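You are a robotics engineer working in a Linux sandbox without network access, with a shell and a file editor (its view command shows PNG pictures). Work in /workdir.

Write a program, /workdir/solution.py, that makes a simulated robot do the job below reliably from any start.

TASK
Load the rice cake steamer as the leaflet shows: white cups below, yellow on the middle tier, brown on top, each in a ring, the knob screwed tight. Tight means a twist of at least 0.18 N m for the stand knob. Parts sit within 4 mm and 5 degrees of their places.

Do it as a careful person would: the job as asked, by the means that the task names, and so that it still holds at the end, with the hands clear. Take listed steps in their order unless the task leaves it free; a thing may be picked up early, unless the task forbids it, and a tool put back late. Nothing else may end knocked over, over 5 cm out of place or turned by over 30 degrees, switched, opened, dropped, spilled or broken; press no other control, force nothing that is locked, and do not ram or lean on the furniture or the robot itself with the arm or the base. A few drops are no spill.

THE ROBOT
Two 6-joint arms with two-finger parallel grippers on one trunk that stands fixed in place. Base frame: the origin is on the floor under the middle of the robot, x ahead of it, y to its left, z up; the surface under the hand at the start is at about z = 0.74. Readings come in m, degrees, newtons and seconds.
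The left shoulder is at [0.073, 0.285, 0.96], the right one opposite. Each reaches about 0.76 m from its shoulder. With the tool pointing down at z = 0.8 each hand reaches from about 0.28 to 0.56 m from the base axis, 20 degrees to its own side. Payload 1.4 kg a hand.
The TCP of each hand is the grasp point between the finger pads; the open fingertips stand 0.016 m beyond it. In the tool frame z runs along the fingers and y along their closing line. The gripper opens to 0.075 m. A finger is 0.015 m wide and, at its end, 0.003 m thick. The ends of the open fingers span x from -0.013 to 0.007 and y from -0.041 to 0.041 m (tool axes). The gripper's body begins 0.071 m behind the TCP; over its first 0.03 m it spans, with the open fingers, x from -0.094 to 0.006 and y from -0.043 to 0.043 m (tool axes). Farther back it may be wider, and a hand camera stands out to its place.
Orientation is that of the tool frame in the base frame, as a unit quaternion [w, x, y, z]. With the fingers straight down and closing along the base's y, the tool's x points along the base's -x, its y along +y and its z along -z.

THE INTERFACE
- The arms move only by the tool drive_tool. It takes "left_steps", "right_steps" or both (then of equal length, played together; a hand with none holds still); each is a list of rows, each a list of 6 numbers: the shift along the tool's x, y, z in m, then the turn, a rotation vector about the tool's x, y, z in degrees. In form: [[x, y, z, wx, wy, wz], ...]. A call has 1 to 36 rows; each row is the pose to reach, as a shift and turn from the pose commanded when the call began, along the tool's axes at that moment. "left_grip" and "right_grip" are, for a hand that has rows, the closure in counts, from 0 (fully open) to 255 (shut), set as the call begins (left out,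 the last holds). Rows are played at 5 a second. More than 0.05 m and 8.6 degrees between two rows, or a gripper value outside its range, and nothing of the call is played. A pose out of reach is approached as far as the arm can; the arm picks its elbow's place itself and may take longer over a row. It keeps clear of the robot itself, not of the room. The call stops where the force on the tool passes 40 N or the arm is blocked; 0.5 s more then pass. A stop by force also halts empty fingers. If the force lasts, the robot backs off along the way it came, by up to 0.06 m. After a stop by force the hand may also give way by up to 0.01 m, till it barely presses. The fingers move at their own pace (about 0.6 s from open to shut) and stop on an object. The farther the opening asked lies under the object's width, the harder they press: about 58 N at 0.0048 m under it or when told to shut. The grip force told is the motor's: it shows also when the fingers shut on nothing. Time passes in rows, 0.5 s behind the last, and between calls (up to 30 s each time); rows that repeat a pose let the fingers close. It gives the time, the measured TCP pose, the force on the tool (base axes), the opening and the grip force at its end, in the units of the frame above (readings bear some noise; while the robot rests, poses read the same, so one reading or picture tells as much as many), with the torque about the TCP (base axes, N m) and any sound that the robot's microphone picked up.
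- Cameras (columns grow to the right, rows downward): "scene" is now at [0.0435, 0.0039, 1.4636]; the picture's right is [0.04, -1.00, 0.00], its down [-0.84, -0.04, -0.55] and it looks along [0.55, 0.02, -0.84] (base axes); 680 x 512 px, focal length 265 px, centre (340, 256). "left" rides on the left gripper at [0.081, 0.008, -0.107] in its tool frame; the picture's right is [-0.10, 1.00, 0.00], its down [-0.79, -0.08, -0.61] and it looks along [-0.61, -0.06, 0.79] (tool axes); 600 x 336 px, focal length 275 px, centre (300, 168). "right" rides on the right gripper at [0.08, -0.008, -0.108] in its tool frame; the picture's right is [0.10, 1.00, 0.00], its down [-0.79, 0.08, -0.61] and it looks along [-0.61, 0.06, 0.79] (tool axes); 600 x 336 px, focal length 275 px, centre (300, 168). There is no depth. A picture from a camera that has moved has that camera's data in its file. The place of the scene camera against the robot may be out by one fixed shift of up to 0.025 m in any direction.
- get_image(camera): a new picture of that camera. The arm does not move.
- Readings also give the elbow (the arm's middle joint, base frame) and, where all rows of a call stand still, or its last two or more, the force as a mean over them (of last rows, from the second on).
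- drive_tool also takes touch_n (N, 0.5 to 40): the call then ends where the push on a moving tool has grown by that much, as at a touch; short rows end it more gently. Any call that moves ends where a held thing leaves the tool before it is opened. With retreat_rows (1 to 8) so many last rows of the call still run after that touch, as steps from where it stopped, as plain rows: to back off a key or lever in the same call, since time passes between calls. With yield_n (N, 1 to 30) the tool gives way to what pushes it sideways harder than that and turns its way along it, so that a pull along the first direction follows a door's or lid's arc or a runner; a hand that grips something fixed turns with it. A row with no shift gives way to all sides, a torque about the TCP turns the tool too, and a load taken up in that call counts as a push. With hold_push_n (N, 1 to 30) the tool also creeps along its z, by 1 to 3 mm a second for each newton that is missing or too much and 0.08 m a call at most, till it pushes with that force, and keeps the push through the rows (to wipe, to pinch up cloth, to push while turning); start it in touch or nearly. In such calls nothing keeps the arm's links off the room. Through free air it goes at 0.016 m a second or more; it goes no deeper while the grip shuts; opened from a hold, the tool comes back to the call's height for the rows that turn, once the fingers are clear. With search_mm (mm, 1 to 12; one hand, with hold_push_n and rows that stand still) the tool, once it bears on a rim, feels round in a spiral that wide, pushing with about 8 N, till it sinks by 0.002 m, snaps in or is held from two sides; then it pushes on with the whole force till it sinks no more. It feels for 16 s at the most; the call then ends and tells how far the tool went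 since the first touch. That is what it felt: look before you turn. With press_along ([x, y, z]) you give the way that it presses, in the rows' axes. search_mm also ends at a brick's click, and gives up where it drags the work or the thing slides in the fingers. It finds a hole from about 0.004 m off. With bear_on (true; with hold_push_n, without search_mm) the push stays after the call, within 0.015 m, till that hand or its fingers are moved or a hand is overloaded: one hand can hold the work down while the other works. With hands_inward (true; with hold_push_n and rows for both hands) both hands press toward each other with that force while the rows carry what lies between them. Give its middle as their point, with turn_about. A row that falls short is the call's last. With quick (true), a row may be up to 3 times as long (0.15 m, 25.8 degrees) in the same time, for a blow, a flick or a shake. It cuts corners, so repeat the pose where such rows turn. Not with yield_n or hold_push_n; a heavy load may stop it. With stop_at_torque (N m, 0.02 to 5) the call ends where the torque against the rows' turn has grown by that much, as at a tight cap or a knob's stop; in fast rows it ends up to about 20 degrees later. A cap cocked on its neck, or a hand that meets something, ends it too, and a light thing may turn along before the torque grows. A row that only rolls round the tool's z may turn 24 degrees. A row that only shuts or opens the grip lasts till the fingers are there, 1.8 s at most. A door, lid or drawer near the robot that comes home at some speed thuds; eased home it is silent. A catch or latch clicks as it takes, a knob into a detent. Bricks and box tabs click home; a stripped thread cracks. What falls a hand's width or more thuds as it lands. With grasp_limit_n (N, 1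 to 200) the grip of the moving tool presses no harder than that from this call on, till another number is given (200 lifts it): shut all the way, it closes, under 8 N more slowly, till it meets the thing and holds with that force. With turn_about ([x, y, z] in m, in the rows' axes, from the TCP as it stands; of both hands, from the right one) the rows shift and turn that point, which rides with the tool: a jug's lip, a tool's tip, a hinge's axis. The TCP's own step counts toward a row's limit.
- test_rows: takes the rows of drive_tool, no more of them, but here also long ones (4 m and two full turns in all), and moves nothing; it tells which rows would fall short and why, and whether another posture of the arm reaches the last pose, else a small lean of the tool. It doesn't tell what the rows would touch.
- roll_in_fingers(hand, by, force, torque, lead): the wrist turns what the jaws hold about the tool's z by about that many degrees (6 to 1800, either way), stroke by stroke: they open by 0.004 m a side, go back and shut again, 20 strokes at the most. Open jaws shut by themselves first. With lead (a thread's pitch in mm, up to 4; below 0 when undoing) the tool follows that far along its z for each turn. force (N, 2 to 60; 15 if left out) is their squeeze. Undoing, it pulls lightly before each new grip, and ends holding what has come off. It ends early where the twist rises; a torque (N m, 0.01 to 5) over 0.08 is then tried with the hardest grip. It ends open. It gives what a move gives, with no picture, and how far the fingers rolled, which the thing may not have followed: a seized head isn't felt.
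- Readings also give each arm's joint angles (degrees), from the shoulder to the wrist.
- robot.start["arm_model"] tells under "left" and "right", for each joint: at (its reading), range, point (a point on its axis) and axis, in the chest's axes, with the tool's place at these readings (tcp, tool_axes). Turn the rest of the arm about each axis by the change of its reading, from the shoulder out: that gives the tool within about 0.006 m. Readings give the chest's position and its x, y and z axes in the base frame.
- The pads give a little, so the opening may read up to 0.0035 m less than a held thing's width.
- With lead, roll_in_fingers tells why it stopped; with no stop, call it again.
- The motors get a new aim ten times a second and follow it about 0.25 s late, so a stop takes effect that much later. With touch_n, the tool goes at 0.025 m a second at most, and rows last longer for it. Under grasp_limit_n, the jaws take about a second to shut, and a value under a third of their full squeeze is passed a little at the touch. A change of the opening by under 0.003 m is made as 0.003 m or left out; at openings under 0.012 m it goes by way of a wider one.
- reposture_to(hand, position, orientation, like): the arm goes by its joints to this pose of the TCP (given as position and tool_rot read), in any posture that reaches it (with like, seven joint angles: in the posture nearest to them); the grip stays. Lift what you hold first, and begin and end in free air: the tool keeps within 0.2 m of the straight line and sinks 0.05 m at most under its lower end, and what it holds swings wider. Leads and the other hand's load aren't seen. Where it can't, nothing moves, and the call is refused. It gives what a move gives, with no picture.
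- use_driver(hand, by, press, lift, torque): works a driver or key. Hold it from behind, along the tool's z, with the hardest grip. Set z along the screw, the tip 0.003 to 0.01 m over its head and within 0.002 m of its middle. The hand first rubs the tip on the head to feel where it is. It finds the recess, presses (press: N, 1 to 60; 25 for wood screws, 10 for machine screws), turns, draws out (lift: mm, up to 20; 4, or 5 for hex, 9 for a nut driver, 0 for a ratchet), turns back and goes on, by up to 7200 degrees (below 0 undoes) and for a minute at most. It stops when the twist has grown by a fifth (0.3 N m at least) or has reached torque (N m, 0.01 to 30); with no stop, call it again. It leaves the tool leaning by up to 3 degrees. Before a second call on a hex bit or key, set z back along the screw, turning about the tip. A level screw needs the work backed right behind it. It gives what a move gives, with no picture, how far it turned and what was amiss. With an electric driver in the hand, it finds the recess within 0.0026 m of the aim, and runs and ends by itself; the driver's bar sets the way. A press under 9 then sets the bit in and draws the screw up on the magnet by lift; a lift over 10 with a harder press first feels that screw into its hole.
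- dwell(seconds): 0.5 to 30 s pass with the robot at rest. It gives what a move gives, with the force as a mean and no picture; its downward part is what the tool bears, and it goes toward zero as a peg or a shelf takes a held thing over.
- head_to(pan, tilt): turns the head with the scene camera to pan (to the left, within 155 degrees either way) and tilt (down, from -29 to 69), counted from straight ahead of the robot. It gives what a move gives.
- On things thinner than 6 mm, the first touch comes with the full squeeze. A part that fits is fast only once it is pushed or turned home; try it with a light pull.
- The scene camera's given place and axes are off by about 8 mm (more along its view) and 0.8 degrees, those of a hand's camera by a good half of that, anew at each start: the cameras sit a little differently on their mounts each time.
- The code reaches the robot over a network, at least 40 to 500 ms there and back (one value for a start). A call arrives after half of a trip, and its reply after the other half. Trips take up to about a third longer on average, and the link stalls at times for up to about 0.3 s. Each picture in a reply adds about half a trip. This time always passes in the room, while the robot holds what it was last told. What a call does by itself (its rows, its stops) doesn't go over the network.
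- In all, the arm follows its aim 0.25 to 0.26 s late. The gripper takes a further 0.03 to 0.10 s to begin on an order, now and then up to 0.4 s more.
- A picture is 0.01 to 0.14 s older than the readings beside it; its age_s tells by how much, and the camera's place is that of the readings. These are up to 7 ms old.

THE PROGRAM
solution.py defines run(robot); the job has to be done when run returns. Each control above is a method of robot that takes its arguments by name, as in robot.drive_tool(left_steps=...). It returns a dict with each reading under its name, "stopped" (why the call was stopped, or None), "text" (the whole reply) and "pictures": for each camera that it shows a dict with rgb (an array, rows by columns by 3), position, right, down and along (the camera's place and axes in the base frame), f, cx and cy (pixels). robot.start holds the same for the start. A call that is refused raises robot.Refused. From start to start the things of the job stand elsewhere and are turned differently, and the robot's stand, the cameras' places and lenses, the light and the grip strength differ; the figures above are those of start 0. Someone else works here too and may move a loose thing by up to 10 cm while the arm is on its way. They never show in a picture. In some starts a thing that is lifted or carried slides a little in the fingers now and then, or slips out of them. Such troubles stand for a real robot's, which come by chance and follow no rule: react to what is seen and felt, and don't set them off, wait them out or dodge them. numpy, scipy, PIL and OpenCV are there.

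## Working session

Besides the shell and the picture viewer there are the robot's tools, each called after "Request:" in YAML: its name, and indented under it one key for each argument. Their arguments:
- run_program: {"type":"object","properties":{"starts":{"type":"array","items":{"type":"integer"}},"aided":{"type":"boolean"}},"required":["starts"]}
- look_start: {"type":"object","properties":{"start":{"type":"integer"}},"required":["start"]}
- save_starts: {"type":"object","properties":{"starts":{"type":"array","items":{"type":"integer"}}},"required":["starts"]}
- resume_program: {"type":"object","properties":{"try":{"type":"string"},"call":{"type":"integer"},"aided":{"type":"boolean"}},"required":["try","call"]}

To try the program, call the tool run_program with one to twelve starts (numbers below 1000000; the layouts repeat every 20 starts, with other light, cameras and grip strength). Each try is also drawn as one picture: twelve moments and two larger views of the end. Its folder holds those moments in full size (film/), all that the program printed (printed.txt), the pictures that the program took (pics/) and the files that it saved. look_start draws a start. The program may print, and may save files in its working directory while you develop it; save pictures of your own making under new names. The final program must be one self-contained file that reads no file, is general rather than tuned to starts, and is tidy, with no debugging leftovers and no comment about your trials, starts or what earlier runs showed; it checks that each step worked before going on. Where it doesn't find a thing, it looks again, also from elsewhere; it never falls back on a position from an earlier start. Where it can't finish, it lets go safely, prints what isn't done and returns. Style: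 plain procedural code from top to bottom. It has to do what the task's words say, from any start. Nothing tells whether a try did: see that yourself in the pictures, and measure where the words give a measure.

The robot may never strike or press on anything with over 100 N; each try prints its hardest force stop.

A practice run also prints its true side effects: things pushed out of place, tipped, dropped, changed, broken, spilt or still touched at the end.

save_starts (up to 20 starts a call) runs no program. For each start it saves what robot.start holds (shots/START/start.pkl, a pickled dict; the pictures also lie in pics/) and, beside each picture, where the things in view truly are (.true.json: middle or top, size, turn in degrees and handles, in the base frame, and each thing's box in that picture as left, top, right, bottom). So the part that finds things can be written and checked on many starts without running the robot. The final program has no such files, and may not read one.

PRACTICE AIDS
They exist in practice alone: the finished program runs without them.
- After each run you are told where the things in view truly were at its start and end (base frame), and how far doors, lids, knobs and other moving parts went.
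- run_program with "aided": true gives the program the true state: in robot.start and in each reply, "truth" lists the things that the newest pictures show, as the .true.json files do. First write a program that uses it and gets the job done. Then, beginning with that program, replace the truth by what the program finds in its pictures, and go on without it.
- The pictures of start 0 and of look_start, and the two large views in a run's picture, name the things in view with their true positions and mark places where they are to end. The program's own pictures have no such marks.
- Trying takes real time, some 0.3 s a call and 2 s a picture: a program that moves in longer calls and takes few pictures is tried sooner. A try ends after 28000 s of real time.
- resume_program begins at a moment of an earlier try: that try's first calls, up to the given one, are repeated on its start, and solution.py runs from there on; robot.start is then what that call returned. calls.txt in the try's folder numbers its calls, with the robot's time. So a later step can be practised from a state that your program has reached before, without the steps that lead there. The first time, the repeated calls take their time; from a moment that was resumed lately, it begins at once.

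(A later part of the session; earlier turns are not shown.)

```bash
cd /workdir && diff -r tmp/parts_run052 parts
```

```text
diff -r tmp/parts_run052/30_space.py parts/30_space.py
61a62,63
>     if job["top"].get("lost"):
>         found.append((*plate[:2], 0.2, post[1]))
diff -r tmp/parts_run052/55_find.py parts/55_find.py
268,273c268,277
<     top = job["top"]
<     for reach, spread, holes in ((0.012, 0.003, 5), (0.11, 0.03, 9)):
<         seen = find_plate(view, top["p"], top["R"], reach, [spread, spread, 0.0015], 0.7, holes)
<         level = seen and abs(seen["p"][2] - top["p"][2]) < 0.006
<         if level and (seen["holes"] >= 9 or abs(bearing((top["R"].T @ seen["R"])[:, 0])) < 3):
<             top.update(p=seen["p"], R=turn(2, bearing(seen["R"][:, 0])))
---
>     top, tiers = job["top"], [tier for tier in loose(job, "tier") if not tier.get("lost")]
>     searches = [(top["p"], 0.012, 0.003, 5), (top["p"], 0.11, 0.03, 9)]
>     if top.get("lost"):
>         places = top["p"] + np.vstack([circle(0.06, 0, 3), circle(0.13, 0, 8), circle(0.23, 0, 14)])
>         searches += [(place, 0.075, 0.03, 9) for place in places if apart(place, tiers, 0.09)]
>     for place, reach, spread, holes in searches:
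>         seen = find_plate(view, place, top["R"], reach, [spread, spread, 0.0015], 0.7, holes)
>         likely = seen and abs(seen["p"][2] - top["p"][2]) < 0.006 and (reach < 0.02 or apart(seen["p"], tiers, 0.06))
>         if likely and (seen["holes"] >= 9 or abs(bearing((top["R"].T @ seen["R"])[:, 0])) < 3):
>             top.update(p=seen["p"], R=turn(2, bearing(seen["R"][:, 0])), lost=False)
275c279
<     shift = few_holes(view, top) if "q" in view else None
---
>     shift = few_holes(view, top) if "q" in view and not top.get("lost") else None
282c286,289
<     """Look for the stand from high up all round its last place, without tilting what the hand holds."""
---
>     """Look for the stand from high up all round its last place, without tilting what the hand holds.
> 
>     Till it is found, it counts as standing anywhere near that place.
>     """
287d293
<     found, clutter = False, job["clutter"]
290c296
<     job["clutter"] = clutter + [(*job["top"]["p"][:2], 0.11, POST_TOP)]
---
>     job["top"]["lost"] = True
292,295c298,301
<         if not found and joint_room(arm, pose) > 2 and travel(job, arm, pose):
<             found = see_top(job, look(job, arm))
<     job["clutter"] = clutter
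<     return found
---
>         if joint_room(arm, pose) > 2 and travel(job, arm, pose) and see_top(job, look(job, arm)):
>             return True
>     job["stale"] = True
>     return False
315c321,323
<         find_stand(job, nearer_arms(job, job["top"]["p"])[0])
---
>         job["top"]["lost"] = True
>         if not see_top(job, head) and not any(find_stand(job, arm) for arm in nearer_arms(job, job["top"]["p"])):
>             return
337c345,352
<     return not missing(job)
---
> 
> 
> def take_stock(job):
>     """Survey the table if things may have moved. False if the stand is nowhere to be seen."""
>     for _ in range(2):
>         if job["stale"]:
>             survey(job)
>     return not job["top"].get("lost")
diff -r tmp/parts_run052/60_plan.py parts/60_plan.py
28c28
<     """As rate_poses, but marked down: an awkward hand, a camera over the robot's base, a pose like a failed one."""
---
>     """As rate_poses, but marked down: an awkward hand, a camera close to the robot, a pose like a failed one."""
32c32,35
<     favour *= np.where((poses[:, :3] + axes_of(poses) @ arm["mount"][0])[:, 0] < 0.17, 0.3, 1)
---
>     p, R = forward(arm["hand"], joints_for(arm, poses))
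>     camera = p + R @ arm["told_mount"][0]
>     favour *= np.where(camera[:, 0] < 0.17, 0.3, 1)
>     favour *= np.interp(np.hypot(*(camera - SHOULDER[arm["hand"]]).T[:2]), [0.092, 0.098], [0.05, 1])
35,36c38,40
<         favour *= 1 - alike * np.where(abs(wrap(poses[:, 3] - pose[3])) + abs(tilt - pose[4]) < 30, 0.5, 0.1)
<     return marks * np.where(marks > 0, np.maximum(favour, 0.01), 1)
---
>         angle = abs(wrap(poses[:, 3] - pose[3])) + abs(tilt - pose[4])
>         favour *= 1 - alike * np.interp(angle, [0, 8, 29, 31], [0.65, 0.5, 0.45, 0.1])
>     return marks * np.where(marks > 0, favour, 1)
diff -r tmp/parts_run052/70_cups.py parts/70_cups.py
285,287c285,286
<         if job["stale"]:
<             survey(job)
<         keep_stand_in_reach(job)
---
>         if not take_stock(job) or not keep_stand_in_reach(job):
>             break
395,397c394
<         if job["stale"]:
<             survey(job)
<         move = hemmed_in(job)
---
>         move = hemmed_in(job) if take_stock(job) else None
diff -r tmp/parts_run052/72_stand.py parts/72_stand.py
66c66
<     """Draw the stand nearer if it has been moved to where the arms can hardly work on it."""
---
>     """Draw the stand nearer if it has been moved to where the arms can hardly work on it. False if it gets lost."""
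71c71
<             return
---
>             break
79,80c79,81
<         if job["stale"]:
<             survey(job)
---
>         if not take_stock(job):
>             return False
>     return True
diff -r tmp/parts_run052/75_tiers.py parts/75_tiers.py
87c87
<     return see_top(job, look(job, arm)) or find_stand(job, arm)
---
>     return see_top(job, look(job, arm)) or find_stand(job, arm) or take_stock(job)
96,97c96,97
<         if job["stale"]:
<             survey(job)
---
>         if not take_stock(job):
>             break
104,105c104
<         keep_stand_in_reach(job)
<         plan = plan_tier(job)
---
>         plan = plan_tier(job) if keep_stand_in_reach(job) else None
```

```bash
cd /workdir && rm -rf tmp/parts_run056 && cp -r parts tmp/parts_run056 && cp solution.py tmp/solution_run056.py && grep -c "" solution.py && grep -n "pickle\|open(\|debug\|truth" solution.py | head
```

```text
2403
```

Request:
run_program:
  starts: [204,206,207,211,212,214,216,217,225,229,221,239]

```text
start 204: the program ran to its end; ended at 1569 s after 787 calls; force stops 0; side effects: none; picture: runs/056_start204/film.png
truly, at the start (base frame, m): steamer stand middle [0.369, 0.057, 0.829], turned -89.0 degrees; white batter cup middle [0.254, -0.238, 0.764], turned -167.0 degrees; white batter cup middle [0.216, -0.126, 0.764], turned -122.0 degrees; white batter cup middle [0.447, -0.167, 0.764], turned 91.0 degrees; white batter cup middle [0.479, -0.252, 0.764], turned 161.0 degrees; steamer tier middle [0.421, 0.257, 0.771], turned -69.0 degrees; yellow batter cup middle [0.493, -0.331, 0.764], turned 165.0 degrees; yellow batter cup middle [0.355, -0.329, 0.764], turned 91.0 degrees; yellow batter cup middle [0.352, -0.169, 0.764], turned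 91.0 degrees; yellow batter cup middle [0.353, -0.249, 0.764], turned 91.0 degrees; steamer tier middle [0.269, 0.39, 0.771], turned -49.0 degrees; brown batter cup middle [0.202, -0.358, 0.764], turned -75.0 degrees; brown batter cup middle [0.214, -0.015, 0.764], turned -129.0 degrees; brown batter cup middle [0.486, -0.079, 0.764], turned -134.0 degrees; brown batter cup middle [0.366, -0.416, 0.754], turned 44.0 degrees; stand knob middle [0.277, 0.172, 0.762], turned 102.0 degrees
truly, at the end (base frame, m): steamer stand middle [0.369, 0.057, 0.829], turned -89.0 degrees; white batter cup middle [0.405, 0.02, 0.785], turned 70.0 degrees; steamer tier middle [0.369, 0.057, 0.873], turned -94.0 degrees; yellow batter cup middle [0.402, 0.016, 0.827], turned 106.0 degrees; steamer tier middle [0.369, 0.056, 0.831], turned 176.0 degrees; brown batter cup middle [0.334, 0.096, 0.869], turned -145.0 degrees; brown batter cup middle [0.403, 0.018, 0.869], turned -165.0 degrees; brown batter cup middle [0.407, 0.09, 0.869], turned -114.0 degrees; brown batter cup middle [0.33, 0.023, 0.869], turned 114.0 degrees; stand knob middle [0.369, 0.057, 0.906], turned -24.0 degrees; green napkin middle [0.538, -0.514, 0.763], its own corners [[0.553, -0.517, 0.741], [0.571, -0.41, 0.741], [0.506, -0.445, 0.754], [0.521, -0.633, 0.741]], 23% lying open
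The steamer is loaded and its knob is tight.

start 206: the program ran to its end; ended at 1452 s after 712 calls; force stops 0; side effects: none; picture: runs/056_start206/film.png
truly, at the start (base frame, m): steamer stand middle [0.558, 0.195, 0.829], turned -89.0 degrees; white batter cup middle [0.365, -0.102, 0.764], turned -8.0 degrees; white batter cup middle [0.342, 0.149, 0.764], turned 39.0 degrees; white batter cup middle [0.576, -0.018, 0.764], turned 90.0 degrees; white batter cup middle [0.576, -0.098, 0.764], turned 90.0 degrees; steamer tier middle [0.555, 0.407, 0.771], turned -70.0 degrees; yellow batter cup middle [0.629, -0.19, 0.764], turned -142.0 degrees; yellow batter cup middle [0.463, -0.201, 0.764], turned 177.0 degrees; yellow batter cup middle [0.454, -0.271, 0.754], turned 82.0 degrees; yellow batter cup middle [0.5, -0.132, 0.764], turned 178.0 degrees; steamer tier middle [0.405, 0.542, 0.771], turned -50.0 degrees; brown batter cup middle [0.353, -0.169, 0.764], turned -11.0 degrees; brown batter cup middle [0.43, 0.057, 0.764], turned -156.0 degrees; brown batter cup middle [0.636, 0.047, 0.764], turned 100.0 degrees; brown batter cup middle [0.39, -0.034, 0.764], turned -168.0 degrees; stand knob middle [0.336, 0.216, 0.762], turned 36.0 degrees
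truly, at the end (base frame, m): steamer stand middle [0.558, 0.196, 0.829], turned -89.0 degrees; white batter cup middle [0.521, 0.16, 0.785], turned 142.0 degrees; steamer tier middle [0.557, 0.196, 0.873], turned -88.0 degrees; yellow batter cup middle [0.52, 0.158, 0.827], turned 176.0 degrees; steamer tier middle [0.557, 0.196, 0.831], turned -89.0 degrees; brown batter cup middle [0.591, 0.234, 0.869], turned 63.0 degrees; brown batter cup middle [0.52, 0.159, 0.869], turned -110.0 degrees; brown batter cup middle [0.518, 0.232, 0.869], turned 99.0 degrees; brown batter cup middle [0.594, 0.162, 0.869], turned -167.0 degrees; stand knob middle [0.558, 0.196, 0.906], turned 14.0 degrees
The steamer is loaded and its knob is tight.

start 207: the program ran to its end; ended at 1206 s after 612 calls; force stops 0; side effects: none; picture: runs/056_start207/film.png
truly, at the start (base frame, m): steamer stand middle [0.418, 0.158, 0.829], turned -90.0 degrees; white batter cup middle [0.302, -0.147, 0.764], turned 90.0 degrees; white batter cup middle [0.256, 0.081, 0.764], turned -1.0 degrees; white batter cup middle [0.492, -0.068, 0.764], turned 90.0 degrees; white batter cup middle [0.492, -0.148, 0.764], turned 90.0 degrees; steamer tier middle [0.474, 0.357, 0.771], turned -70.0 degrees; yellow batter cup middle [0.474, -0.236, 0.764], turned -161.0 degrees; yellow batter cup middle [0.397, -0.227, 0.764], turned 90.0 degrees; yellow batter cup middle [0.397, -0.067, 0.764], turned 90.0 degrees; yellow batter cup middle [0.397, -0.147, 0.764], turned 90.0 degrees; steamer tier middle [0.324, 0.493, 0.771], turned -50.0 degrees; brown batter cup middle [0.276, -0.219, 0.764], turned -139.0 degrees; brown batter cup middle [0.255, 0.162, 0.764],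 turned 141.0 degrees; brown batter cup middle [0.492, 0.012, 0.764], turned 90.0 degrees; brown batter cup middle [0.283, -0.075, 0.764], turned -5.0 degrees; stand knob middle [0.256, 0.332, 0.762], turned -179.0 degrees
truly, at the end (base frame, m): steamer stand middle [0.418, 0.158, 0.829], turned -90.0 degrees; steamer tier middle [0.418, 0.158, 0.873], turned -95.0 degrees; yellow batter cup middle [0.376, 0.124, 0.827], turned 118.0 degrees; steamer tier middle [0.417, 0.158, 0.831], turned 174.0 degrees; brown batter cup middle [0.451, 0.119, 0.869], turned -119.0 degrees; brown batter cup middle [0.383, 0.198, 0.869], turned 168.0 degrees; brown batter cup middle [0.456, 0.192, 0.869], turned 101.0 degrees; brown batter cup middle [0.379, 0.125, 0.869], turned 72.0 degrees; stand knob middle [0.418, 0.158, 0.906], turned 59.0 degrees; green napkin middle [0.588, -0.413, 0.763], its own corners [[0.603, -0.417, 0.741], [0.621, -0.31, 0.741], [0.556, -0.345, 0.754], [0.571, -0.533, 0.741]], 23% lying open
The steamer is loaded and its knob is tight.

start 211: the program ran to its end; ended at 1464 s after 665 calls; force stops 0; side effects: none; picture: runs/056_start211/film.png
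truly, at the start (base frame, m): steamer stand middle [0.378, 0.058, 0.829], turned 5.0 degrees; white batter cup middle [0.23, -0.235, 0.764], turned -84.0 degrees; white batter cup middle [0.253, -0.069, 0.764], turned 91.0 degrees; white batter cup middle [0.418, -0.169, 0.764], turned 167.0 degrees; white batter cup middle [0.485, -0.224, 0.764], turned -85.0 degrees; steamer tier middle [0.415, 0.28, 0.771], turned -69.0 degrees; yellow batter cup middle [0.472, -0.296, 0.764], turned 88.0 degrees; yellow batter cup middle [0.354, -0.306, 0.764], turned 91.0 degrees; yellow batter cup middle [0.35, -0.146, 0.764], turned 91.0 degrees; yellow batter cup middle [0.352, -0.226, 0.764], turned 91.0 degrees; steamer tier middle [0.262, 0.412, 0.771], turned -49.0 degrees; brown batter cup middle [0.259, -0.308, 0.764], turned 91.0 degrees; brown batter cup middle [0.216, 0.063, 0.764], turned -149.0 degrees; brown batter cup middle [0.443, -0.064, 0.764], turned 91.0 degrees; brown batter cup middle [0.201, -0.167, 0.764], turned 10.0 degrees; stand knob middle [0.258, 0.205, 0.762], turned -124.0 degrees
truly, at the end (base frame, m): steamer stand middle [0.378, 0.058, 0.829], turned 5.0 degrees; white batter cup middle [0.418, 0.024, 0.785], turned -98.0 degrees; steamer tier middle [0.379, 0.058, 0.831], turned -85.0 degrees; steamer tier middle [0.379, 0.058, 0.873], turned -175.0 degrees; brown batter cup middle [0.346, 0.017, 0.869], turned 179.0 degrees; brown batter cup middle [0.338, 0.09, 0.869], turned -126.0 degrees; brown batter cup middle [0.412, 0.097, 0.869], turned 25.0 degrees; brown batter cup middle [0.418, 0.024, 0.869], turned -59.0 degrees; stand knob middle [0.378, 0.059, 0.906], turned -126.0 degrees; green napkin middle [0.538, -0.463,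 0.763], its own corners [[0.553, -0.467, 0.741], [0.571, -0.36, 0.741], [0.506, -0.395, 0.754], [0.521, -0.583, 0.741]], 23% lying open
The steamer is loaded and its knob is tight.

start 212: the program ran to its end; ended at 1277 s after 684 calls; force stops 0; side effects: none; picture: runs/056_start212/film.png
truly, at the start (base frame, m): steamer stand middle [0.465, 0.253, 0.829], turned -90.0 degrees; white batter cup middle [0.302, -0.045, 0.764], turned 158.0 degrees; white batter cup middle [0.291, 0.122, 0.764], turned -79.0 degrees; white batter cup middle [0.559, 0.016, 0.764], turned 11.0 degrees; white batter cup middle [0.54, -0.052, 0.764], turned 90.0 degrees; steamer tier middle [0.52, 0.453, 0.771], turned -70.0 degrees; yellow batter cup middle [0.546, -0.166, 0.764], turned -109.0 degrees; yellow batter cup middle [0.455, -0.124, 0.764], turned -64.0 degrees; yellow batter cup middle [0.445, 0.028, 0.764], turned 90.0 degrees; yellow batter cup middle [0.463, -0.041, 0.764], turned 147.0 degrees; steamer tier middle [0.388, 0.678, 0.771], turned 85.0 degrees; brown batter cup middle [0.35, -0.132, 0.764], turned 90.0 degrees; brown batter cup middle [0.403, 0.112, 0.764], turned -11.0 degrees; brown batter cup middle [0.54, 0.108, 0.764], turned 90.0 degrees; brown batter cup middle [0.35, 0.028, 0.764], turned 90.0 degrees; stand knob middle [0.285, 0.225, 0.762], turned -8.0 degrees
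truly, at the end (base frame, m): steamer stand middle [0.465, 0.253, 0.829], turned -90.0 degrees; white batter cup middle [0.427, 0.217, 0.785], turned 166.0 degrees; steamer tier middle [0.464, 0.253, 0.831], turned -88.0 degrees; yellow batter cup middle [0.427, 0.216, 0.827], turned -138.0 degrees; steamer tier middle [0.464, 0.253, 0.873], turned 91.0 degrees; brown batter cup middle [0.5, 0.29, 0.869], turned 152.0 degrees; brown batter cup middle [0.426, 0.291, 0.869], turned -22.0 degrees; brown batter cup middle [0.5, 0.218, 0.869], turned 71.0 degrees; brown batter cup middle [0.427, 0.216, 0.869], turned -65.0 degrees; stand knob middle [0.465, 0.253, 0.906], turned 4.0 degrees
The steamer is loaded and its knob is tight.

start 214: the program ran to its end; ended at 1566 s after 732 calls; force stops 0; side effects: none; picture: runs/056_start214/film.png
truly, at the start (base frame, m): steamer stand middle [0.468, 0.142, 0.829], turned 97.0 degrees; white batter cup middle [0.33, -0.152, 0.764], turned -10.0 degrees; white batter cup middle [0.297, -0.006, 0.764], turned -170.0 degrees; white batter cup middle [0.544, -0.063, 0.764], turned 91.0 degrees; white batter cup middle [0.579, -0.16, 0.764], turned -94.0 degrees; steamer tier middle [0.516, 0.361, 0.771], turned -69.0 degrees; yellow batter cup middle [0.49, -0.215, 0.764], turned -169.0 degrees; yellow batter cup middle [0.419, -0.251, 0.764], turned -84.0 degrees; yellow batter cup middle [0.378, -0.068, 0.764], turned 111.0 degrees; yellow batter cup middle [0.455, -0.128, 0.764], turned -172.0 degrees; steamer tier middle [0.386, 0.571, 0.771], turned 176.0 degrees; brown batter cup middle [0.314, -0.238, 0.764], turned -126.0 degrees; brown batter cup middle [0.316, 0.217, 0.764],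 turned -62.0 degrees; brown batter cup middle [0.599, 0.009, 0.764], turned -119.0 degrees; brown batter cup middle [0.5, -0.298, 0.754], turned 48.0 degrees; stand knob middle [0.333, 0.359, 0.762], turned 171.0 degrees
truly, at the end (base frame, m): steamer stand middle [0.468, 0.143, 0.829], turned 97.0 degrees; steamer tier middle [0.468, 0.142, 0.873], turned -85.0 degrees; steamer tier middle [0.468, 0.142, 0.831], turned 97.0 degrees; brown batter cup middle [0.502, 0.181, 0.869], turned -17.0 degrees; brown batter cup middle [0.508, 0.109, 0.869], turned -59.0 degrees; brown batter cup middle [0.429, 0.175, 0.869], turned -147.0 degrees; brown batter cup middle [0.436, 0.102, 0.869], turned 94.0 degrees; stand knob middle [0.468, 0.143, 0.906], turned 112.0 degrees
The steamer is loaded and its knob is tight.

start 216: the program ran to its end; ended at 1492 s after 727 calls; force stops 0; side effects: none; picture: runs/056_start216/film.png
truly, at the start (base frame, m): steamer stand middle [0.514, 0.096, 0.829], turned -90.0 degrees; white batter cup middle [0.4, -0.21, 0.764], turned 90.0 degrees; white batter cup middle [0.399, -0.05, 0.764], turned 90.0 degrees; white batter cup middle [0.59, -0.129, 0.764], turned 90.0 degrees; white batter cup middle [0.59, -0.209, 0.764], turned 90.0 degrees; steamer tier middle [0.568, 0.296, 0.771], turned -70.0 degrees; yellow batter cup middle [0.621, -0.278, 0.764], turned 77.0 degrees; yellow batter cup middle [0.536, -0.307, 0.764], turned 8.0 degrees; yellow batter cup middle [0.495, -0.129, 0.764], turned 90.0 degrees; yellow batter cup middle [0.473, -0.2, 0.764], turned -127.0 degrees; steamer tier middle [0.417, 0.43, 0.771], turned -50.0 degrees; brown batter cup middle [0.423, -0.31, 0.764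], turned -169.0 degrees; brown batter cup middle [0.494, -0.049, 0.764], turned 90.0 degrees; brown batter cup middle [0.596, -0.06, 0.764], turned -73.0 degrees; brown batter cup middle [0.4, -0.13, 0.764], turned 90.0 degrees; stand knob middle [0.367, 0.039, 0.762], turned -167.0 degrees
truly, at the end (base frame, m): steamer stand middle [0.513, 0.096, 0.829], turned -90.0 degrees; white batter cup middle [0.549, 0.061, 0.785], turned 95.0 degrees; white batter cup middle [0.475, 0.06, 0.785], turned 69.0 degrees; steamer tier middle [0.513, 0.097, 0.831], turned -92.0 degrees; yellow batter cup middle [0.547, 0.06, 0.827], turned 45.0 degrees; yellow batter cup middle [0.473, 0.061, 0.827], turned -104.0 degrees; steamer tier middle [0.512, 0.096, 0.873], turned -91.0 degrees; brown batter cup middle [0.474, 0.061, 0.869], turned -125.0 degrees; brown batter cup middle [0.549, 0.133, 0.869], turned 132.0 degrees; brown batter cup middle [0.475, 0.134, 0.869], turned -108.0 degrees; brown batter cup middle [0.547, 0.06, 0.869], turned 117.0 degrees; stand knob middle [0.513, 0.096, 0.906], turned -169.0 degrees
The steamer is loaded and its knob is tight.

start 217: the program ran to its end; ended at 1162 s after 632 calls; force stops 0; side effects: none; picture: runs/056_start217/film.png
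truly, at the start (base frame, m): steamer stand middle [0.515, 0.103, 0.829], turned -90.0 degrees; white batter cup middle [0.395, -0.225, 0.764], turned -67.0 degrees; white batter cup middle [0.367, 0.17, 0.764], turned -31.0 degrees; white batter cup middle [0.59, -0.122, 0.764], turned 90.0 degrees; white batter cup middle [0.59, -0.202, 0.764], turned 90.0 degrees; steamer tier middle [0.57, 0.303, 0.771], turned -70.0 degrees; yellow batter cup middle [0.582, -0.312, 0.764], turned -61.0 degrees; yellow batter cup middle [0.495, -0.282, 0.764], turned 90.0 degrees; yellow batter cup middle [0.495, -0.122, 0.764], turned 90.0 degrees; yellow batter cup middle [0.495, -0.202, 0.764], turned 90.0 degrees; steamer tier middle [0.42, 0.438, 0.771], turned -50.0 degrees; brown batter cup middle [0.346, -0.314, 0.764], turned -78.0 degrees; brown batter cup middle [0.363, -0.048, 0.764], turned 28.0 degrees; brown batter cup middle [0.662, -0.065, 0.764], turned -91.0 degrees; brown batter cup middle [0.368, -0.136, 0.764], turned -98.0 degrees; stand knob middle [0.367, 0.269, 0.762], turned -113.0 degrees
truly, at the end (base frame, m): steamer stand middle [0.515, 0.103, 0.829], turned -90.0 degrees; white batter cup middle [0.55, 0.066, 0.785], turned -56.0 degrees; white batter cup middle [0.478, 0.066, 0.785], turned 121.0 degrees; steamer tier middle [0.515, 0.104, 0.831], turned -90.0 degrees; yellow batter cup middle [0.55, 0.068, 0.827], turned -71.0 degrees; steamer tier middle [0.514, 0.103, 0.873], turned -90.0 degrees; brown batter cup middle [0.477, 0.067, 0.869], turned -41.0 degrees; brown batter cup middle [0.549, 0.14, 0.869], turned 119.0 degrees; brown batter cup middle [0.476, 0.141, 0.869], turned -75.0 degrees; brown batter cup middle [0.55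, 0.068, 0.869], turned -68.0 degrees; stand knob middle [0.515, 0.103, 0.906], turned -156.0 degrees
The steamer is loaded and its knob is tight.

start 225: the program ran to its end; ended at 1497 s after 815 calls; force stops 0; side effects: none; picture: runs/056_start225/film.png
truly, at the start (base frame, m): steamer stand middle [0.451, 0.15, 0.829], turned -91.0 degrees; white batter cup middle [0.332, -0.154, 0.764], turned 89.0 degrees; white batter cup middle [0.404, 0.013, 0.764], turned -102.0 degrees; white batter cup middle [0.523, -0.076, 0.764], turned 89.0 degrees; white batter cup middle [0.509, -0.151, 0.764], turned 149.0 degrees; steamer tier middle [0.508, 0.349, 0.771], turned -71.0 degrees; yellow batter cup middle [0.491, -0.253, 0.764], turned -10.0 degrees; yellow batter cup middle [0.57, -0.265, 0.764], turned -154.0 degrees; yellow batter cup middle [0.428, -0.075, 0.764], turned 89.0 degrees; yellow batter cup middle [0.427, -0.155, 0.764], turned 89.0 degrees; steamer tier middle [0.36, 0.486, 0.771], turned -51.0 degrees; brown batter cup middle [0.364, -0.223, 0.764], turned 90.0 degrees; brown batter cup middle [0.295, 0.106, 0.764], turned -83.0 degrees; brown batter cup middle [0.611, -0.145, 0.76], turned -145.0 degrees; brown batter cup middle [0.299, -0.067, 0.764], turned -127.0 degrees; stand knob middle [0.292, 0.226, 0.762], turned 94.0 degrees
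truly, at the end (base frame, m): steamer stand middle [0.451, 0.149, 0.829], turned -91.0 degrees; steamer tier middle [0.451, 0.149, 0.831], turned -89.0 degrees; yellow batter cup middle [0.416, 0.111, 0.827], turned 115.0 degrees; steamer tier middle [0.451, 0.149, 0.873], turned -89.0 degrees; brown batter cup middle [0.49, 0.113, 0.869], turned 126.0 degrees; brown batter cup middle [0.415, 0.185, 0.869], turned -69.0 degrees; brown batter cup middle [0.488, 0.186, 0.869], turned -135.0 degrees; brown batter cup middle [0.416, 0.111, 0.869], turned -46.0 degrees; stand knob middle [0.451, 0.149, 0.906], turned 85.0 degrees; green napkin middle [0.638, -0.414, 0.763], its own corners [[0.653, -0.417, 0.741], [0.671, -0.31, 0.741], [0.606, -0.345, 0.754], [0.621, -0.533, 0.741]], 23% lying open
The steamer is loaded and its knob is tight.

start 229: the program ran to its end; ended at 1471 s after 653 calls; force stops 0; side effects: none; picture: runs/056_start229/film.png
truly, at the start (base frame, m): steamer stand middle [0.365, 0.053, 0.829], turned -90.0 degrees; white batter cup middle [0.195, -0.241, 0.764], turned -41.0 degrees; white batter cup middle [0.266, -0.127, 0.764], turned 143.0 degrees; white batter cup middle [0.458, -0.175, 0.764], turned 128.0 degrees; white batter cup middle [0.44, -0.252, 0.764], turned 90.0 degrees; steamer tier middle [0.42, 0.253, 0.771], turned -70.0 degrees; yellow batter cup middle [0.418, -0.336, 0.764], turned 19.0 degrees; yellow batter cup middle [0.345, -0.332, 0.764], turned 90.0 degrees; yellow batter cup middle [0.345, -0.172, 0.764], turned 90.0 degrees; yellow batter cup middle [0.37, -0.263, 0.764], turned 17.0 degrees; steamer tier middle [0.27, 0.388, 0.771], turned -50.0 degrees; brown batter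 cup middle [0.272, -0.344, 0.764], turned -129.0 degrees; brown batter cup middle [0.376, -0.096, 0.764], turned 157.0 degrees; brown batter cup middle [0.471, -0.078, 0.764], turned 62.0 degrees; brown batter cup middle [0.369, -0.414, 0.754], turned -97.0 degrees; stand knob middle [0.222, 0.066, 0.762], turned 74.0 degrees
truly, at the end (base frame, m): steamer stand middle [0.365, 0.053, 0.829], turned -90.0 degrees; white batter cup middle [0.4, 0.016, 0.785], turned 115.0 degrees; steamer tier middle [0.364, 0.053, 0.831], turned -90.0 degrees; yellow batter cup middle [0.327, 0.089, 0.827], turned 157.0 degrees; steamer tier middle [0.365, 0.054, 0.873], turned 180.0 degrees; brown batter cup middle [0.327, 0.092, 0.869], turned 28.0 degrees; brown batter cup middle [0.4, 0.017, 0.869], turned 137.0 degrees; brown batter cup middle [0.326, 0.017, 0.869], turned 82.0 degrees; brown batter cup middle [0.4, 0.09, 0.869], turned 14.0 degrees; stand knob middle [0.365, 0.053, 0.906], turned 66.0 degrees; green napkin middle [0.538, -0.514, 0.763], its own corners [[0.553, -0.517, 0.741], [0.571, -0.41, 0.741], [0.506, -0.445, 0.754], [0.521, -0.633, 0.741]], 23% lying open
The steamer is loaded and its knob is tight.

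start 221: the program ran to its end; ended at 1500 s after 708 calls; force stops 0; side effects: none; picture: runs/056_start221/film.png
truly, at the start (base frame, m): steamer stand middle [0.534, 0.192, 0.829], turned -2.0 degrees; white batter cup middle [0.34, -0.09, 0.764], turned 8.0 degrees; white batter cup middle [0.365, 0.047, 0.764], turned 32.0 degrees; white batter cup middle [0.604, -0.035, 0.764], turned 171.0 degrees; white batter cup middle [0.642, -0.143, 0.764], turned 18.0 degrees; steamer tier middle [0.559, 0.404, 0.771], turned -69.0 degrees; yellow batter cup middle [0.427, -0.208, 0.764], turned -5.0 degrees; yellow batter cup middle [0.496, -0.183, 0.764], turned 91.0 degrees; yellow batter cup middle [0.509, -0.032, 0.764], turned 171.0 degrees; yellow batter cup middle [0.495, -0.103, 0.764], turned 91.0 degrees; steamer tier middle [0.406, 0.536, 0.771], turned -49.0 degrees; brown batter cup middle [0.342, -0.184, 0.764], turned 18.0 degrees; brown batter cup middle [0.363, 0.167, 0.764], turned 152.0 degrees; brown batter cup middle [0.561, 0.059, 0.764], turned -44.0 degrees; brown batter cup middle [0.398, -0.025, 0.764], turned 91.0 degrees; stand knob middle [0.375, 0.311, 0.762], turned 157.0 degrees
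truly, at the end (base frame, m): steamer stand middle [0.535, 0.192, 0.829], turned -2.0 degrees; white batter cup middle [0.497, 0.158, 0.785], turned 149.0 degrees; steamer tier middle [0.535, 0.193, 0.831], turned -85.0 degrees; yellow batter cup middle [0.5, 0.153, 0.827], turned 153.0 degrees; steamer tier middle [0.535, 0.193, 0.873], turned -86.0 degrees; brown batter cup middle [0.573, 0.16, 0.869], turned 39.0 degrees; brown batter cup middle [0.5, 0.154, 0.869], turned 172.0 degrees; brown batter cup middle [0.495, 0.227, 0.869], turned -53.0 degrees; brown batter cup middle [0.568, 0.232, 0.869], turned 149.0 degrees; stand knob middle [0.535, 0.192, 0.906], turned 113.0 degrees
The steamer is loaded and its knob is tight.

start 239: the program ran to its end; ended at 1436 s after 747 calls; force stops 0; side effects: none; picture: runs/056_start239/film.png
truly, at the start (base frame, m): steamer stand middle [0.53, 0.138, 0.829], turned -91.0 degrees; white batter cup middle [0.361, -0.156, 0.764], turned -121.0 degrees; white batter cup middle [0.284, 0.067, 0.764], turned 74.0 degrees; white batter cup middle [0.503, -0.314, 0.754], turned -179.0 degrees; white batter cup middle [0.535, -0.148, 0.764], turned 90.0 degrees; steamer tier middle [0.511, 0.357, 0.771], turned -70.0 degrees; yellow batter cup middle [0.535, -0.228, 0.764], turned 90.0 degrees; yellow batter cup middle [0.44, -0.228, 0.764], turned 90.0 degrees; yellow batter cup middle [0.416, -0.07, 0.764], turned 103.0 degrees; yellow batter cup middle [0.44, -0.148, 0.764], turned 90.0 degrees; steamer tier middle [0.361, 0.491, 0.771], turned -50.0 degrees; brown batter cup middle [0.296, -0.248, 0.764], turned -26.0 degrees; brown batter cup middle [0.439, 0.012, 0.764], turned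 90.0 degrees; brown batter cup middle [0.634, -0.151, 0.754], turned -81.0 degrees; brown batter cup middle [0.344, -0.069, 0.764], turned 90.0 degrees; stand knob middle [0.272, 0.239, 0.762], turned -108.0 degrees
truly, at the end (base frame, m): steamer stand middle [0.53, 0.139, 0.829], turned -92.0 degrees; white batter cup middle [0.566, 0.101, 0.785], turned -108.0 degrees; white batter cup middle [0.491, 0.102, 0.785], turned 130.0 degrees; steamer tier middle [0.529, 0.139, 0.831], turned -93.0 degrees; yellow batter cup middle [0.489, 0.105, 0.827], turned 123.0 degrees; yellow batter cup middle [0.563, 0.102, 0.827], turned 104.0 degrees; steamer tier middle [0.529, 0.139, 0.873], turned -90.0 degrees; brown batter cup middle [0.491, 0.103, 0.869], turned 45.0 degrees; brown batter cup middle [0.566, 0.103, 0.869], turned 106.0 degrees; brown batter cup middle [0.492, 0.177, 0.869], turned -52.0 degrees; brown batter cup middle [0.566, 0.176, 0.869], turned 145.0 degrees; stand knob middle [0.53, 0.139, 0.906], turned -94.0 degrees
The steamer is loaded and its knob is tight.
```

```bash
cd /workdir && cmp solution.py tmp/solution_run056.py && ls runs/056_start204 runs/056_start204/film | head -50; for s in 204 206 207 211 212 214 216 217 225 229 221 239; do echo "== $s"; cat runs/056_start$s/printed.txt; grep -c "" runs/056_start$s/calls.txt; grep -n "roll_in\|stop_at" runs/056_start$s/calls.txt | tail -3 | cut -c1-260; done
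```

```text
runs/056_start204:
calls.txt
film
film.png
pics
printed.txt
solution.py

runs/056_start204/film:
00_0s.png
01_50s.png
02_92s.png
03_157s.png
04_255s.png
05_398s.png
06_549s.png
07_727s.png
08_891s.png
09_1036s.png
10_1279s.png
11_1569s.png
== 204
The steamer is loaded and its knob is tight.
787
== 206
The steamer is loaded and its knob is tight.
712
== 207
The steamer is loaded and its knob is tight.
612
== 211
The steamer is loaded and its knob is tight.
665
== 212
The steamer is loaded and its knob is tight.
684
== 214
The steamer is loaded and its knob is tight.
732
== 216
The steamer is loaded and its knob is tight.
727
== 217
The steamer is loaded and its knob is tight.
632
== 225
The steamer is loaded and its knob is tight.
815
== 229
The steamer is loaded and its knob is tight.
653
== 221
The steamer is loaded and its knob is tight.
708
== 239
The steamer is loaded and its knob is tight.
747
```

View /workdir/runs/056_start229/film.png

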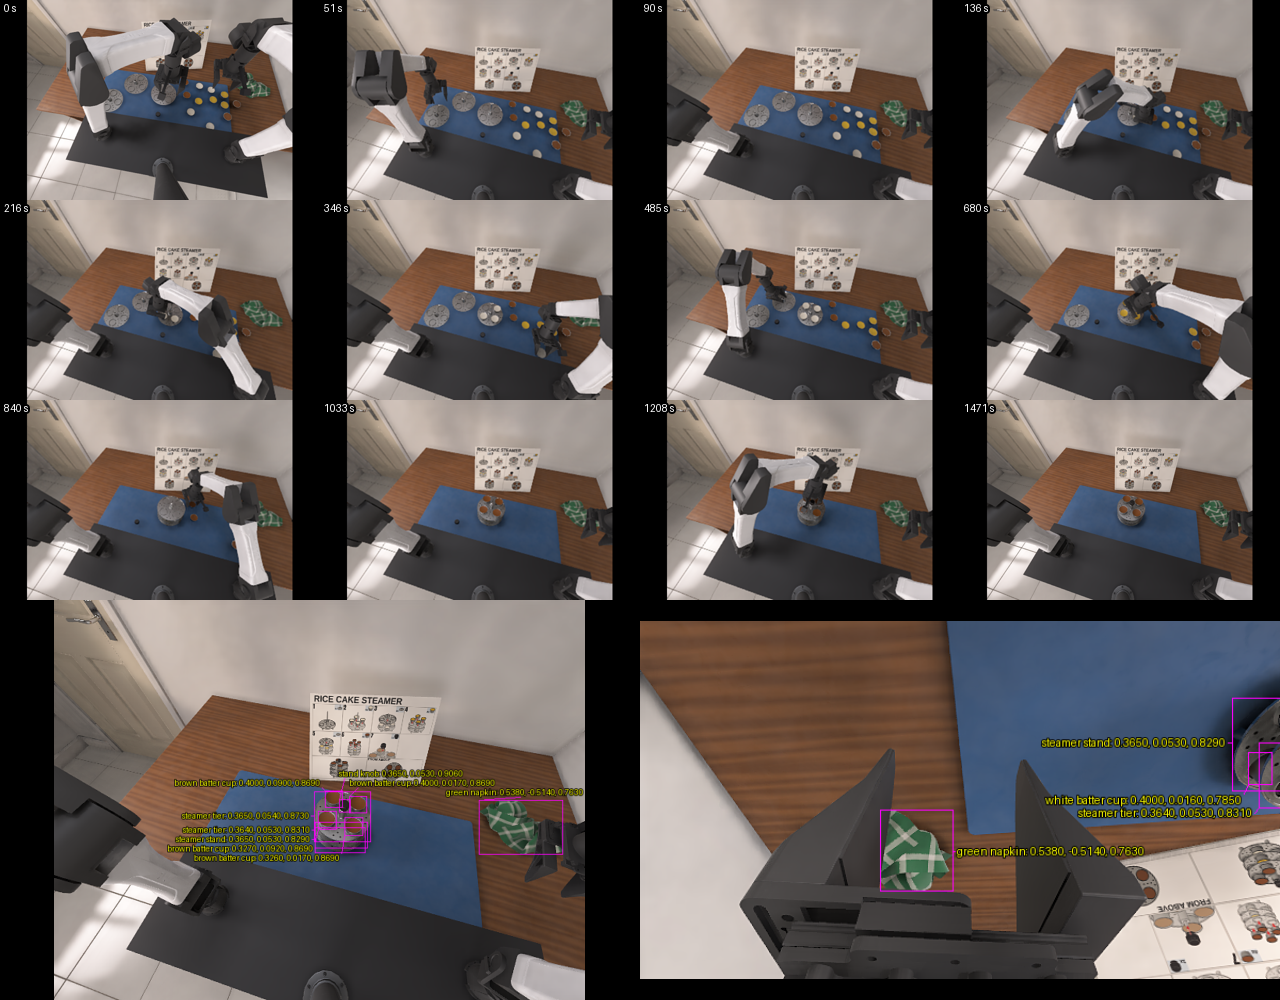

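```bash
cd /workdir && cat parts/80_knob.py parts/90_run.py
```

```text
# ---------------------------------------------------------------- the knob

def knob_grip(job, turned):
    """Where the knob is gripped on the post after it has been turned by some angle."""
    foot = max(POST_TOP - KNOB_LEAD_IN - THREAD_PITCH * turned / 360, job["top"]["p"][2] + SLEEVE_H)
    return standing_grip("knob", np.r_[job["top"]["p"][:2], foot])


def plan_stroke(job, arm):
    """The hand's angles at the start and at the end of the best clockwise stroke, or None."""
    poses, marks = grip_table(job, arm, knob_grip(job, 0), OPENINGS["knob"], lift=0.008)
    strokes = []
    for row, fit in zip(poses, (marks > 0.4) & (abs(HEADINGS) <= 70)):
        labels, count = ndimage.label(fit)
        strokes += [row[labels == label][[-1, 0], 3:] for label in range(1, count + 1)]
    strokes = [(first, last) for first, last in strokes if first[0] - last[0] > 40]
    return max(strokes, key=lambda stroke: stroke[0][0] - stroke[1][0] - abs(stroke[0][1] - 12), default=None)


def swing(job, arm, point, angles, step=7.0, **options):
    """Turn the hand about its grip point, which is to stay at a given point, to these angles."""
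    start = true_pose(arm)[3:]
    end = np.r_[start[0] + wrap(angles[0] - start[0]), angles[1:]]
    path = pose_at(point, eased(start, end, int(np.linalg.norm(end - start) / step + 2.5)))
    return follow(job, arm, joints_for(arm, path), **options)


def tighten(job, arm, first, last):
    """Bear down on the knob so that the stand cannot spin, and turn it in small steps. Gives the twist reached."""
    press(job, arm, TWIST_PRESS)
    p, R = true_place(arm)
    point, twists = np.r_[job["top"]["p"][:2], (p + R @ GRIP_POINT)[2]], [0, 0]
    for heading in np.arange(first[0] - 4, max(last[0], first[0] - 42), -3.0):
        swing(job, arm, point, np.r_[heading, first[1:]])
        twists.append(arm["reply"][arm["hand"] + "_torque"][2])
        if min(twists[-2:]) > TWIST_AIM:
            break
    press(job, arm, 0)
    return np.median(twists[-3:])


def screw_down(job, arm):
    """Turn the knob on the post, stroke by stroke, till it is tight. Gives the twist reached, or None if it is gone."""
    stroke, turned, twists, snug = plan_stroke(job, arm), 0.0, [0.0, 0.0], False
    for _ in range(0 if stroke is None else 130):
        let_go(job, arm, OPENINGS["knob"])
        if not arm["aim_known"]:
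            reset_aim(job, arm)
        point = knob_grip(job, turned)
        swing(job, arm, point, stroke[0])
        drive(job, arm, [slack(arm)])
        grip(job, arm, 200)
        if abs(arm["opening"] - WIDTHS["knob"]) > 0.004:
            twists.append(None)
            break
        hold(arm, {"kind": "knob", "p": point - UP * GRIP_HEIGHTS["knob"], "R": np.eye(3), "press": 4})
        if snug:
            twists.append(tighten(job, arm, *stroke))
            snug = twists[-1] > TWIST_ENOUGH / 2
        else:
            nearly_home = point[2] < knob_grip(job, np.inf)[2] + 0.001
            snug = not swing(job, arm, point, stroke[1], 6.0, stop_at_torque=0.15 if nearly_home else 0.3)
        turned += wrap(stroke[0][0] - true_pose(arm)[3])
        if twists[-1] > TWIST_AIM or min(twists[-2:]) > TWIST_ENOUGH or turned > 3600:
            break
    let_go(job, arm, OPENINGS["knob"])
    if stroke is not None:
        swing(job, arm, knob_grip(job, turned), (stroke[0] + stroke[1]) / 2)
    job["knob_on"] = twists[-1] is not None
    rise(job, arm)
    return twists[-1]


def knob_is_home(job):
    """Whether a close picture shows the knob upright and down on the top sleeve."""
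    for heading in (0, 50, -50, 25, -25):
        view = look_at(job, job["top"]["p"] + UP * 0.02, 0.21, heading, 10)
        if view is not None and not see_top(job, view):
            find_stand(job, nearer_arms(job, job["top"]["p"])[0])
        elif view is not None:
            top = job["top"]["p"] + UP * (SLEEVE_H + KNOB_H)
            knob = fit_outline(view, "knob", top + UP * 0.002, np.eye(3), [0.001, 0.001, 0.004], 3)
            if knob["mark"] > FAIR and np.linalg.norm(knob["p"] - top) < 0.004:
                return True
    return False


def fit_knob(job):
    """Put the knob on the post and screw it tight."""
    for _ in range(5):
        fetched = fetch(job, "knob", None, lambda job: {"post": post_tip(job)})
        if fetched is None:
            return False
        arm, _, angles = fetched
        if put_on_post(job, arm, angles, 0.007):
            twist = screw_down(job, arm)
            if job["knob_on"]:
                return twist > TWIST_ENOUGH and knob_is_home(job)
            job["dropped"].add("knob")
            job["stale"] = True
    return False


# ---------------------------------------------------------------- the job

def new_job(robot):
    """What is known of the job. Till the table has been seen, the arms keep high and close to the robot."""
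    return {"robot": robot, "arms": {hand: new_arm(robot.start, hand) for hand in HANDS}, "head_error": np.zeros(6),
            "top": {"p": np.array([2.0, 0.0, MAT_Z]), "R": np.eye(3)}, "level": 0, "filled": [], "knob_on": False,
            "things": [], "stale": True, "surveys": 0, "shifts": 0, "failures": [], "dropped": set(),
            "clutter": [ANYTHING], "doubt": 0.035, "back": np.full(len(GRID_Y), 0.6), "front": (1, 0.2), "wall": -0.62}


def find_steamer(job):
    """Find the stand and the tiers, with the head turned another way at each attempt."""
    for pan, tilt in ((15, 58), (8, 55), (22, 60), (15, 52)):
        take_readings(job, job["robot"].head_to(pan=pan, tilt=tilt))
        if calibrate(job):
            return True
    return False


def run(robot):
    job = new_job(robot)
    steps = [("finding the stand and the tiers", find_steamer), ("the white cups", fill_rings),
             ("the middle tier", add_tier), ("the yellow cups", fill_rings),
             ("the top tier", add_tier), ("the brown cups", fill_rings), ("the knob", fit_knob),
             ("seeing that the brown cups still sit in their rings", fill_rings)]
    try:
        while steps and steps[0][1](job):
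            steps.pop(0)
    except robot.Refused as refusal:
        print("The robot refused a move:", refusal)
    for arm in job["arms"].values():
        put_aside(job, arm)
        park(job, arm)
    if steps:
        print("Not done:", ", ".join(name for name, _ in steps))
    else:
        print("The steamer is loaded and its knob is tight.")
```

```bash
cd /workdir && tail -25 runs/056_start229/calls.txt | cut -c1-220; ls runs/056_start229/pics | tail -8; for s in 204 206 207 211 212 214 216 217 225 229 221 239; do echo "== $s $(ls runs/056_start$s/pics/*.png | wc -l)"; grep -i "left the\|slip\|thud\|leav\|block\|refus" runs/056_start$s/calls.txt | cut -c1-200 | head -8; done
```

```text
629 1421.5 s drive_tool
630 1423.5 s drive_tool
631 1425.5 s drive_tool
632 1427.6 s drive_tool
633 1429.6 s drive_tool
634 1431.7 s drive_tool
635 1433.7 s drive_tool
636 1435.7 s drive_tool
637 1437.9 s drive_tool
638 1439.9 s drive_tool
639 1442.1 s drive_tool
640 1444.0 s drive_tool
641 1446.9 s drive_tool
642 1449.5 s drive_tool
643 1451.7 s drive_tool
644 1453.2 s dwell
645 1454.7 s dwell
646 1455.3 s get_image
647 1457.6 s drive_tool
648 1459.1 s dwell
649 1459.6 s get_image
650 1463.0 s drive_tool
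651 1464.6 s dwell
652 1465.1 s get_image
653 1470.8 s drive_tool
559_left.json
559_left.png
706_left.json
706_left.png
709_left.json
709_left.png
712_left.json
712_left.png
== 204 129
== 206 97
== 207 95
== 211 103
== 212 109
== 214 108
== 216 109
== 217 93
== 225 132
== 229 98
== 221 95
== 239 125
```

```bash
cd /workdir && grep -n "TWIST" parts/00_head.py; cat dev/spy1.py dev/spy2.py dev/cap.py | head -120
```

```text
74:TWIST_AIM, TWIST_ENOUGH, TWIST_PRESS = 0.44, 0.33, 20
_spy('adjust',lambda a,k,r:'n=%d max=%.1f med=%.1f'%(len(r),r.max(),np.median(r)))
_spy('travel',lambda a,k,r:None if r else 'FAILED %s'%a[2])
def _mm(x): return (np.asarray(x)*1000).round(1)
_spy("survey",lambda a,k,r:"%s n=%d missing %s"%(not a[0]["top"].get("lost"),len(a[0]['things']),missing(a[0])))
_spy('plan_move',lambda a,k,r:'%s'%(r and '%s %s %s take %s leave %s ring %s'%(r[0]['hand'],r[1].get('colour') or 'knob',r[1]['p'].round(3),r[2][:2].round(),r[3][:2].round(),r[4])))
_spy('plan_tier',lambda a,k,r:'%s'%(r and '%s %s take %s leave %s'%(r[0]['hand'],r[1]['p'].round(3),r[2][:2].round(),r[3][:2].round())))
for _n in ('plan_stroke','tighten','screw_down','knob_is_home','find_stand','feel_for_post','slide_down','fill_rings','calibrate'): _spy(_n,lambda a,k,r:'%s'%(r,))
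def _wrapn(name,before,show):
    f=globals()[name]
    def g(*a,**k):
        b=before(*a,**k);r=f(*a,**k);s=show(b,a,r)
        if s is not None: print('  [%d] %s %s'%(len(_LOG),name,s))
        return r
    globals()[name]=g
_wrapn('trim',lambda job,arm,p,t,tol,s=False:(len(_LOG),landing(arm,p,arm['q'],t[2] if s else None)-t,point_slopes(arm,p,arm['q'])[0][2]-t[2]),
       lambda b,a,r:'%s n=%d from %s z %.1f to %s'%(r,len(_LOG)-b[0],_mm(b[1][:2]),1000*b[2],_mm(landing(a[1],a[2],a[1]['q'],a[3][2] if len(a)>5 else None)-a[3])[:2]))
_wrapn('sink',lambda job,arm,p,z,*a:(len(_LOG),landing(arm,p,arm['q'],z)),lambda b,a,r:'n=%d off %s'%(len(_LOG)-b[0],_mm(r-b[1])))
_wrapn('see_top',lambda job,*a:dict(job['top']),lambda b,a,r:'%s %s %.1f'%(r,_mm(a[0]['top']['p']-b['p']),bearing((b['R'].T@a[0]['top']['R'])[:,0])))
_FIT=[]
_spy('fit_outline',lambda a,k,r:_FIT.append(r))
_spy('find_plate',lambda a,k,r:_FIT.append(dict(r,mark=r['holes']) if r else dict(p=a[1],R=np.eye(3),mark=0)))
_wrapn('see_again',lambda v,t,*s,**k:t['p'].copy(),lambda b,a,r:'%s %s %.2f %s lean %.1f'%('held' if len(a)>3 else '',r,_FIT[-1]['mark'],_mm(_FIT[-1]['p']-b),lean(_FIT[-1]['R'])))
_spy('straight',lambda a,k,r:None if r and np.linalg.norm(true_pose(a[1])[:3]-a[2][:3])<0.006 else '%s off %s room %.1f'%(r,_mm(true_pose(a[1])[:3]-a[2][:3]),joint_room(a[1],true_pose(a[1]))))
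_spy('check_ring',lambda a,k,r:'%s %.2f %s lean %.1f'%(r,_FIT[-1]['mark'],_mm(_FIT[-1]['p']-ring_place(a[0],a[2])-UP*CUP_H),lean(_FIT[-1]['R'])))
for _n in ('take','put_in_ring'): _spy(_n,lambda a,k,r:None if r else 'FAILED')
_spy('notice',lambda a,k,r:'fresh %s missing %s'%([(t.get('colour'),t['p'].round(3)[:2]) for t in a[0]['things'][-1:]],missing(a[0])) if r else None)
for _n in ('find_fallen_cup','find_fallen_knob'): _spy(_n,lambda a,k,r:r and '%.2f %s dir %.0f lean %.0f'%(r['mark'],middle_of(r).round(3),bearing(r['R'][:,2]),lean(r['R'])))
_spy('crosswise_grip',lambda a,k,r:'%s -> %s %.3f'%(a[1]['hand'],r[0].round(),r[1]))
_spy('righting_grip',lambda a,k,r:None if lean(a[2]['R'])<5 else '%s %s lean %.0f -> %s %.2f'%(a[1]['hand'],a[2]['p'].round(3),lean(a[2]['R']),r[0].round(),r[1]))
best_hand.__defaults__=(righting_grip,)
_wrapn('set_down',lambda job,arm,spot,ang:lean(axes_of(np.r_[0,0,0,ang])@arm['held']['R']),lambda b,a,r:'%s %s lean %.0f'%(a[2].round(3),a[3].round(),b))
_spy('hemmed_in',lambda a,k,r:r and '%s %s %s'%(r[0]['hand'],r[1]['p'].round(3),r[2].round()))
_CAP=3200
_tr0=take_readings
def take_readings(job,reply):
    _tr0(job,reply)
    if reply['time_s']>_CAP: raise SystemError('time cap')
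def _stepsave(name):
    f=globals()[name]
    def g(job):
        print(' STEP %s t=%.0f call %d'%(name,job['arms']['left']['reply']['time_s'],len(_LOG)))
        _pk.dump({**{k:v for k,v in job.items() if k!='robot'},'arms':{h:dict(a,reply={k:v for k,v in a['reply'].items() if k!='pictures'}) for h,a in job['arms'].items()}},open('state_%d.pkl'%len(_LOG),'wb'))
        return f(job)
    globals()[name]=g
for _n in ('fill_rings','add_tier','fit_knob'): _stepsave(_n)
```

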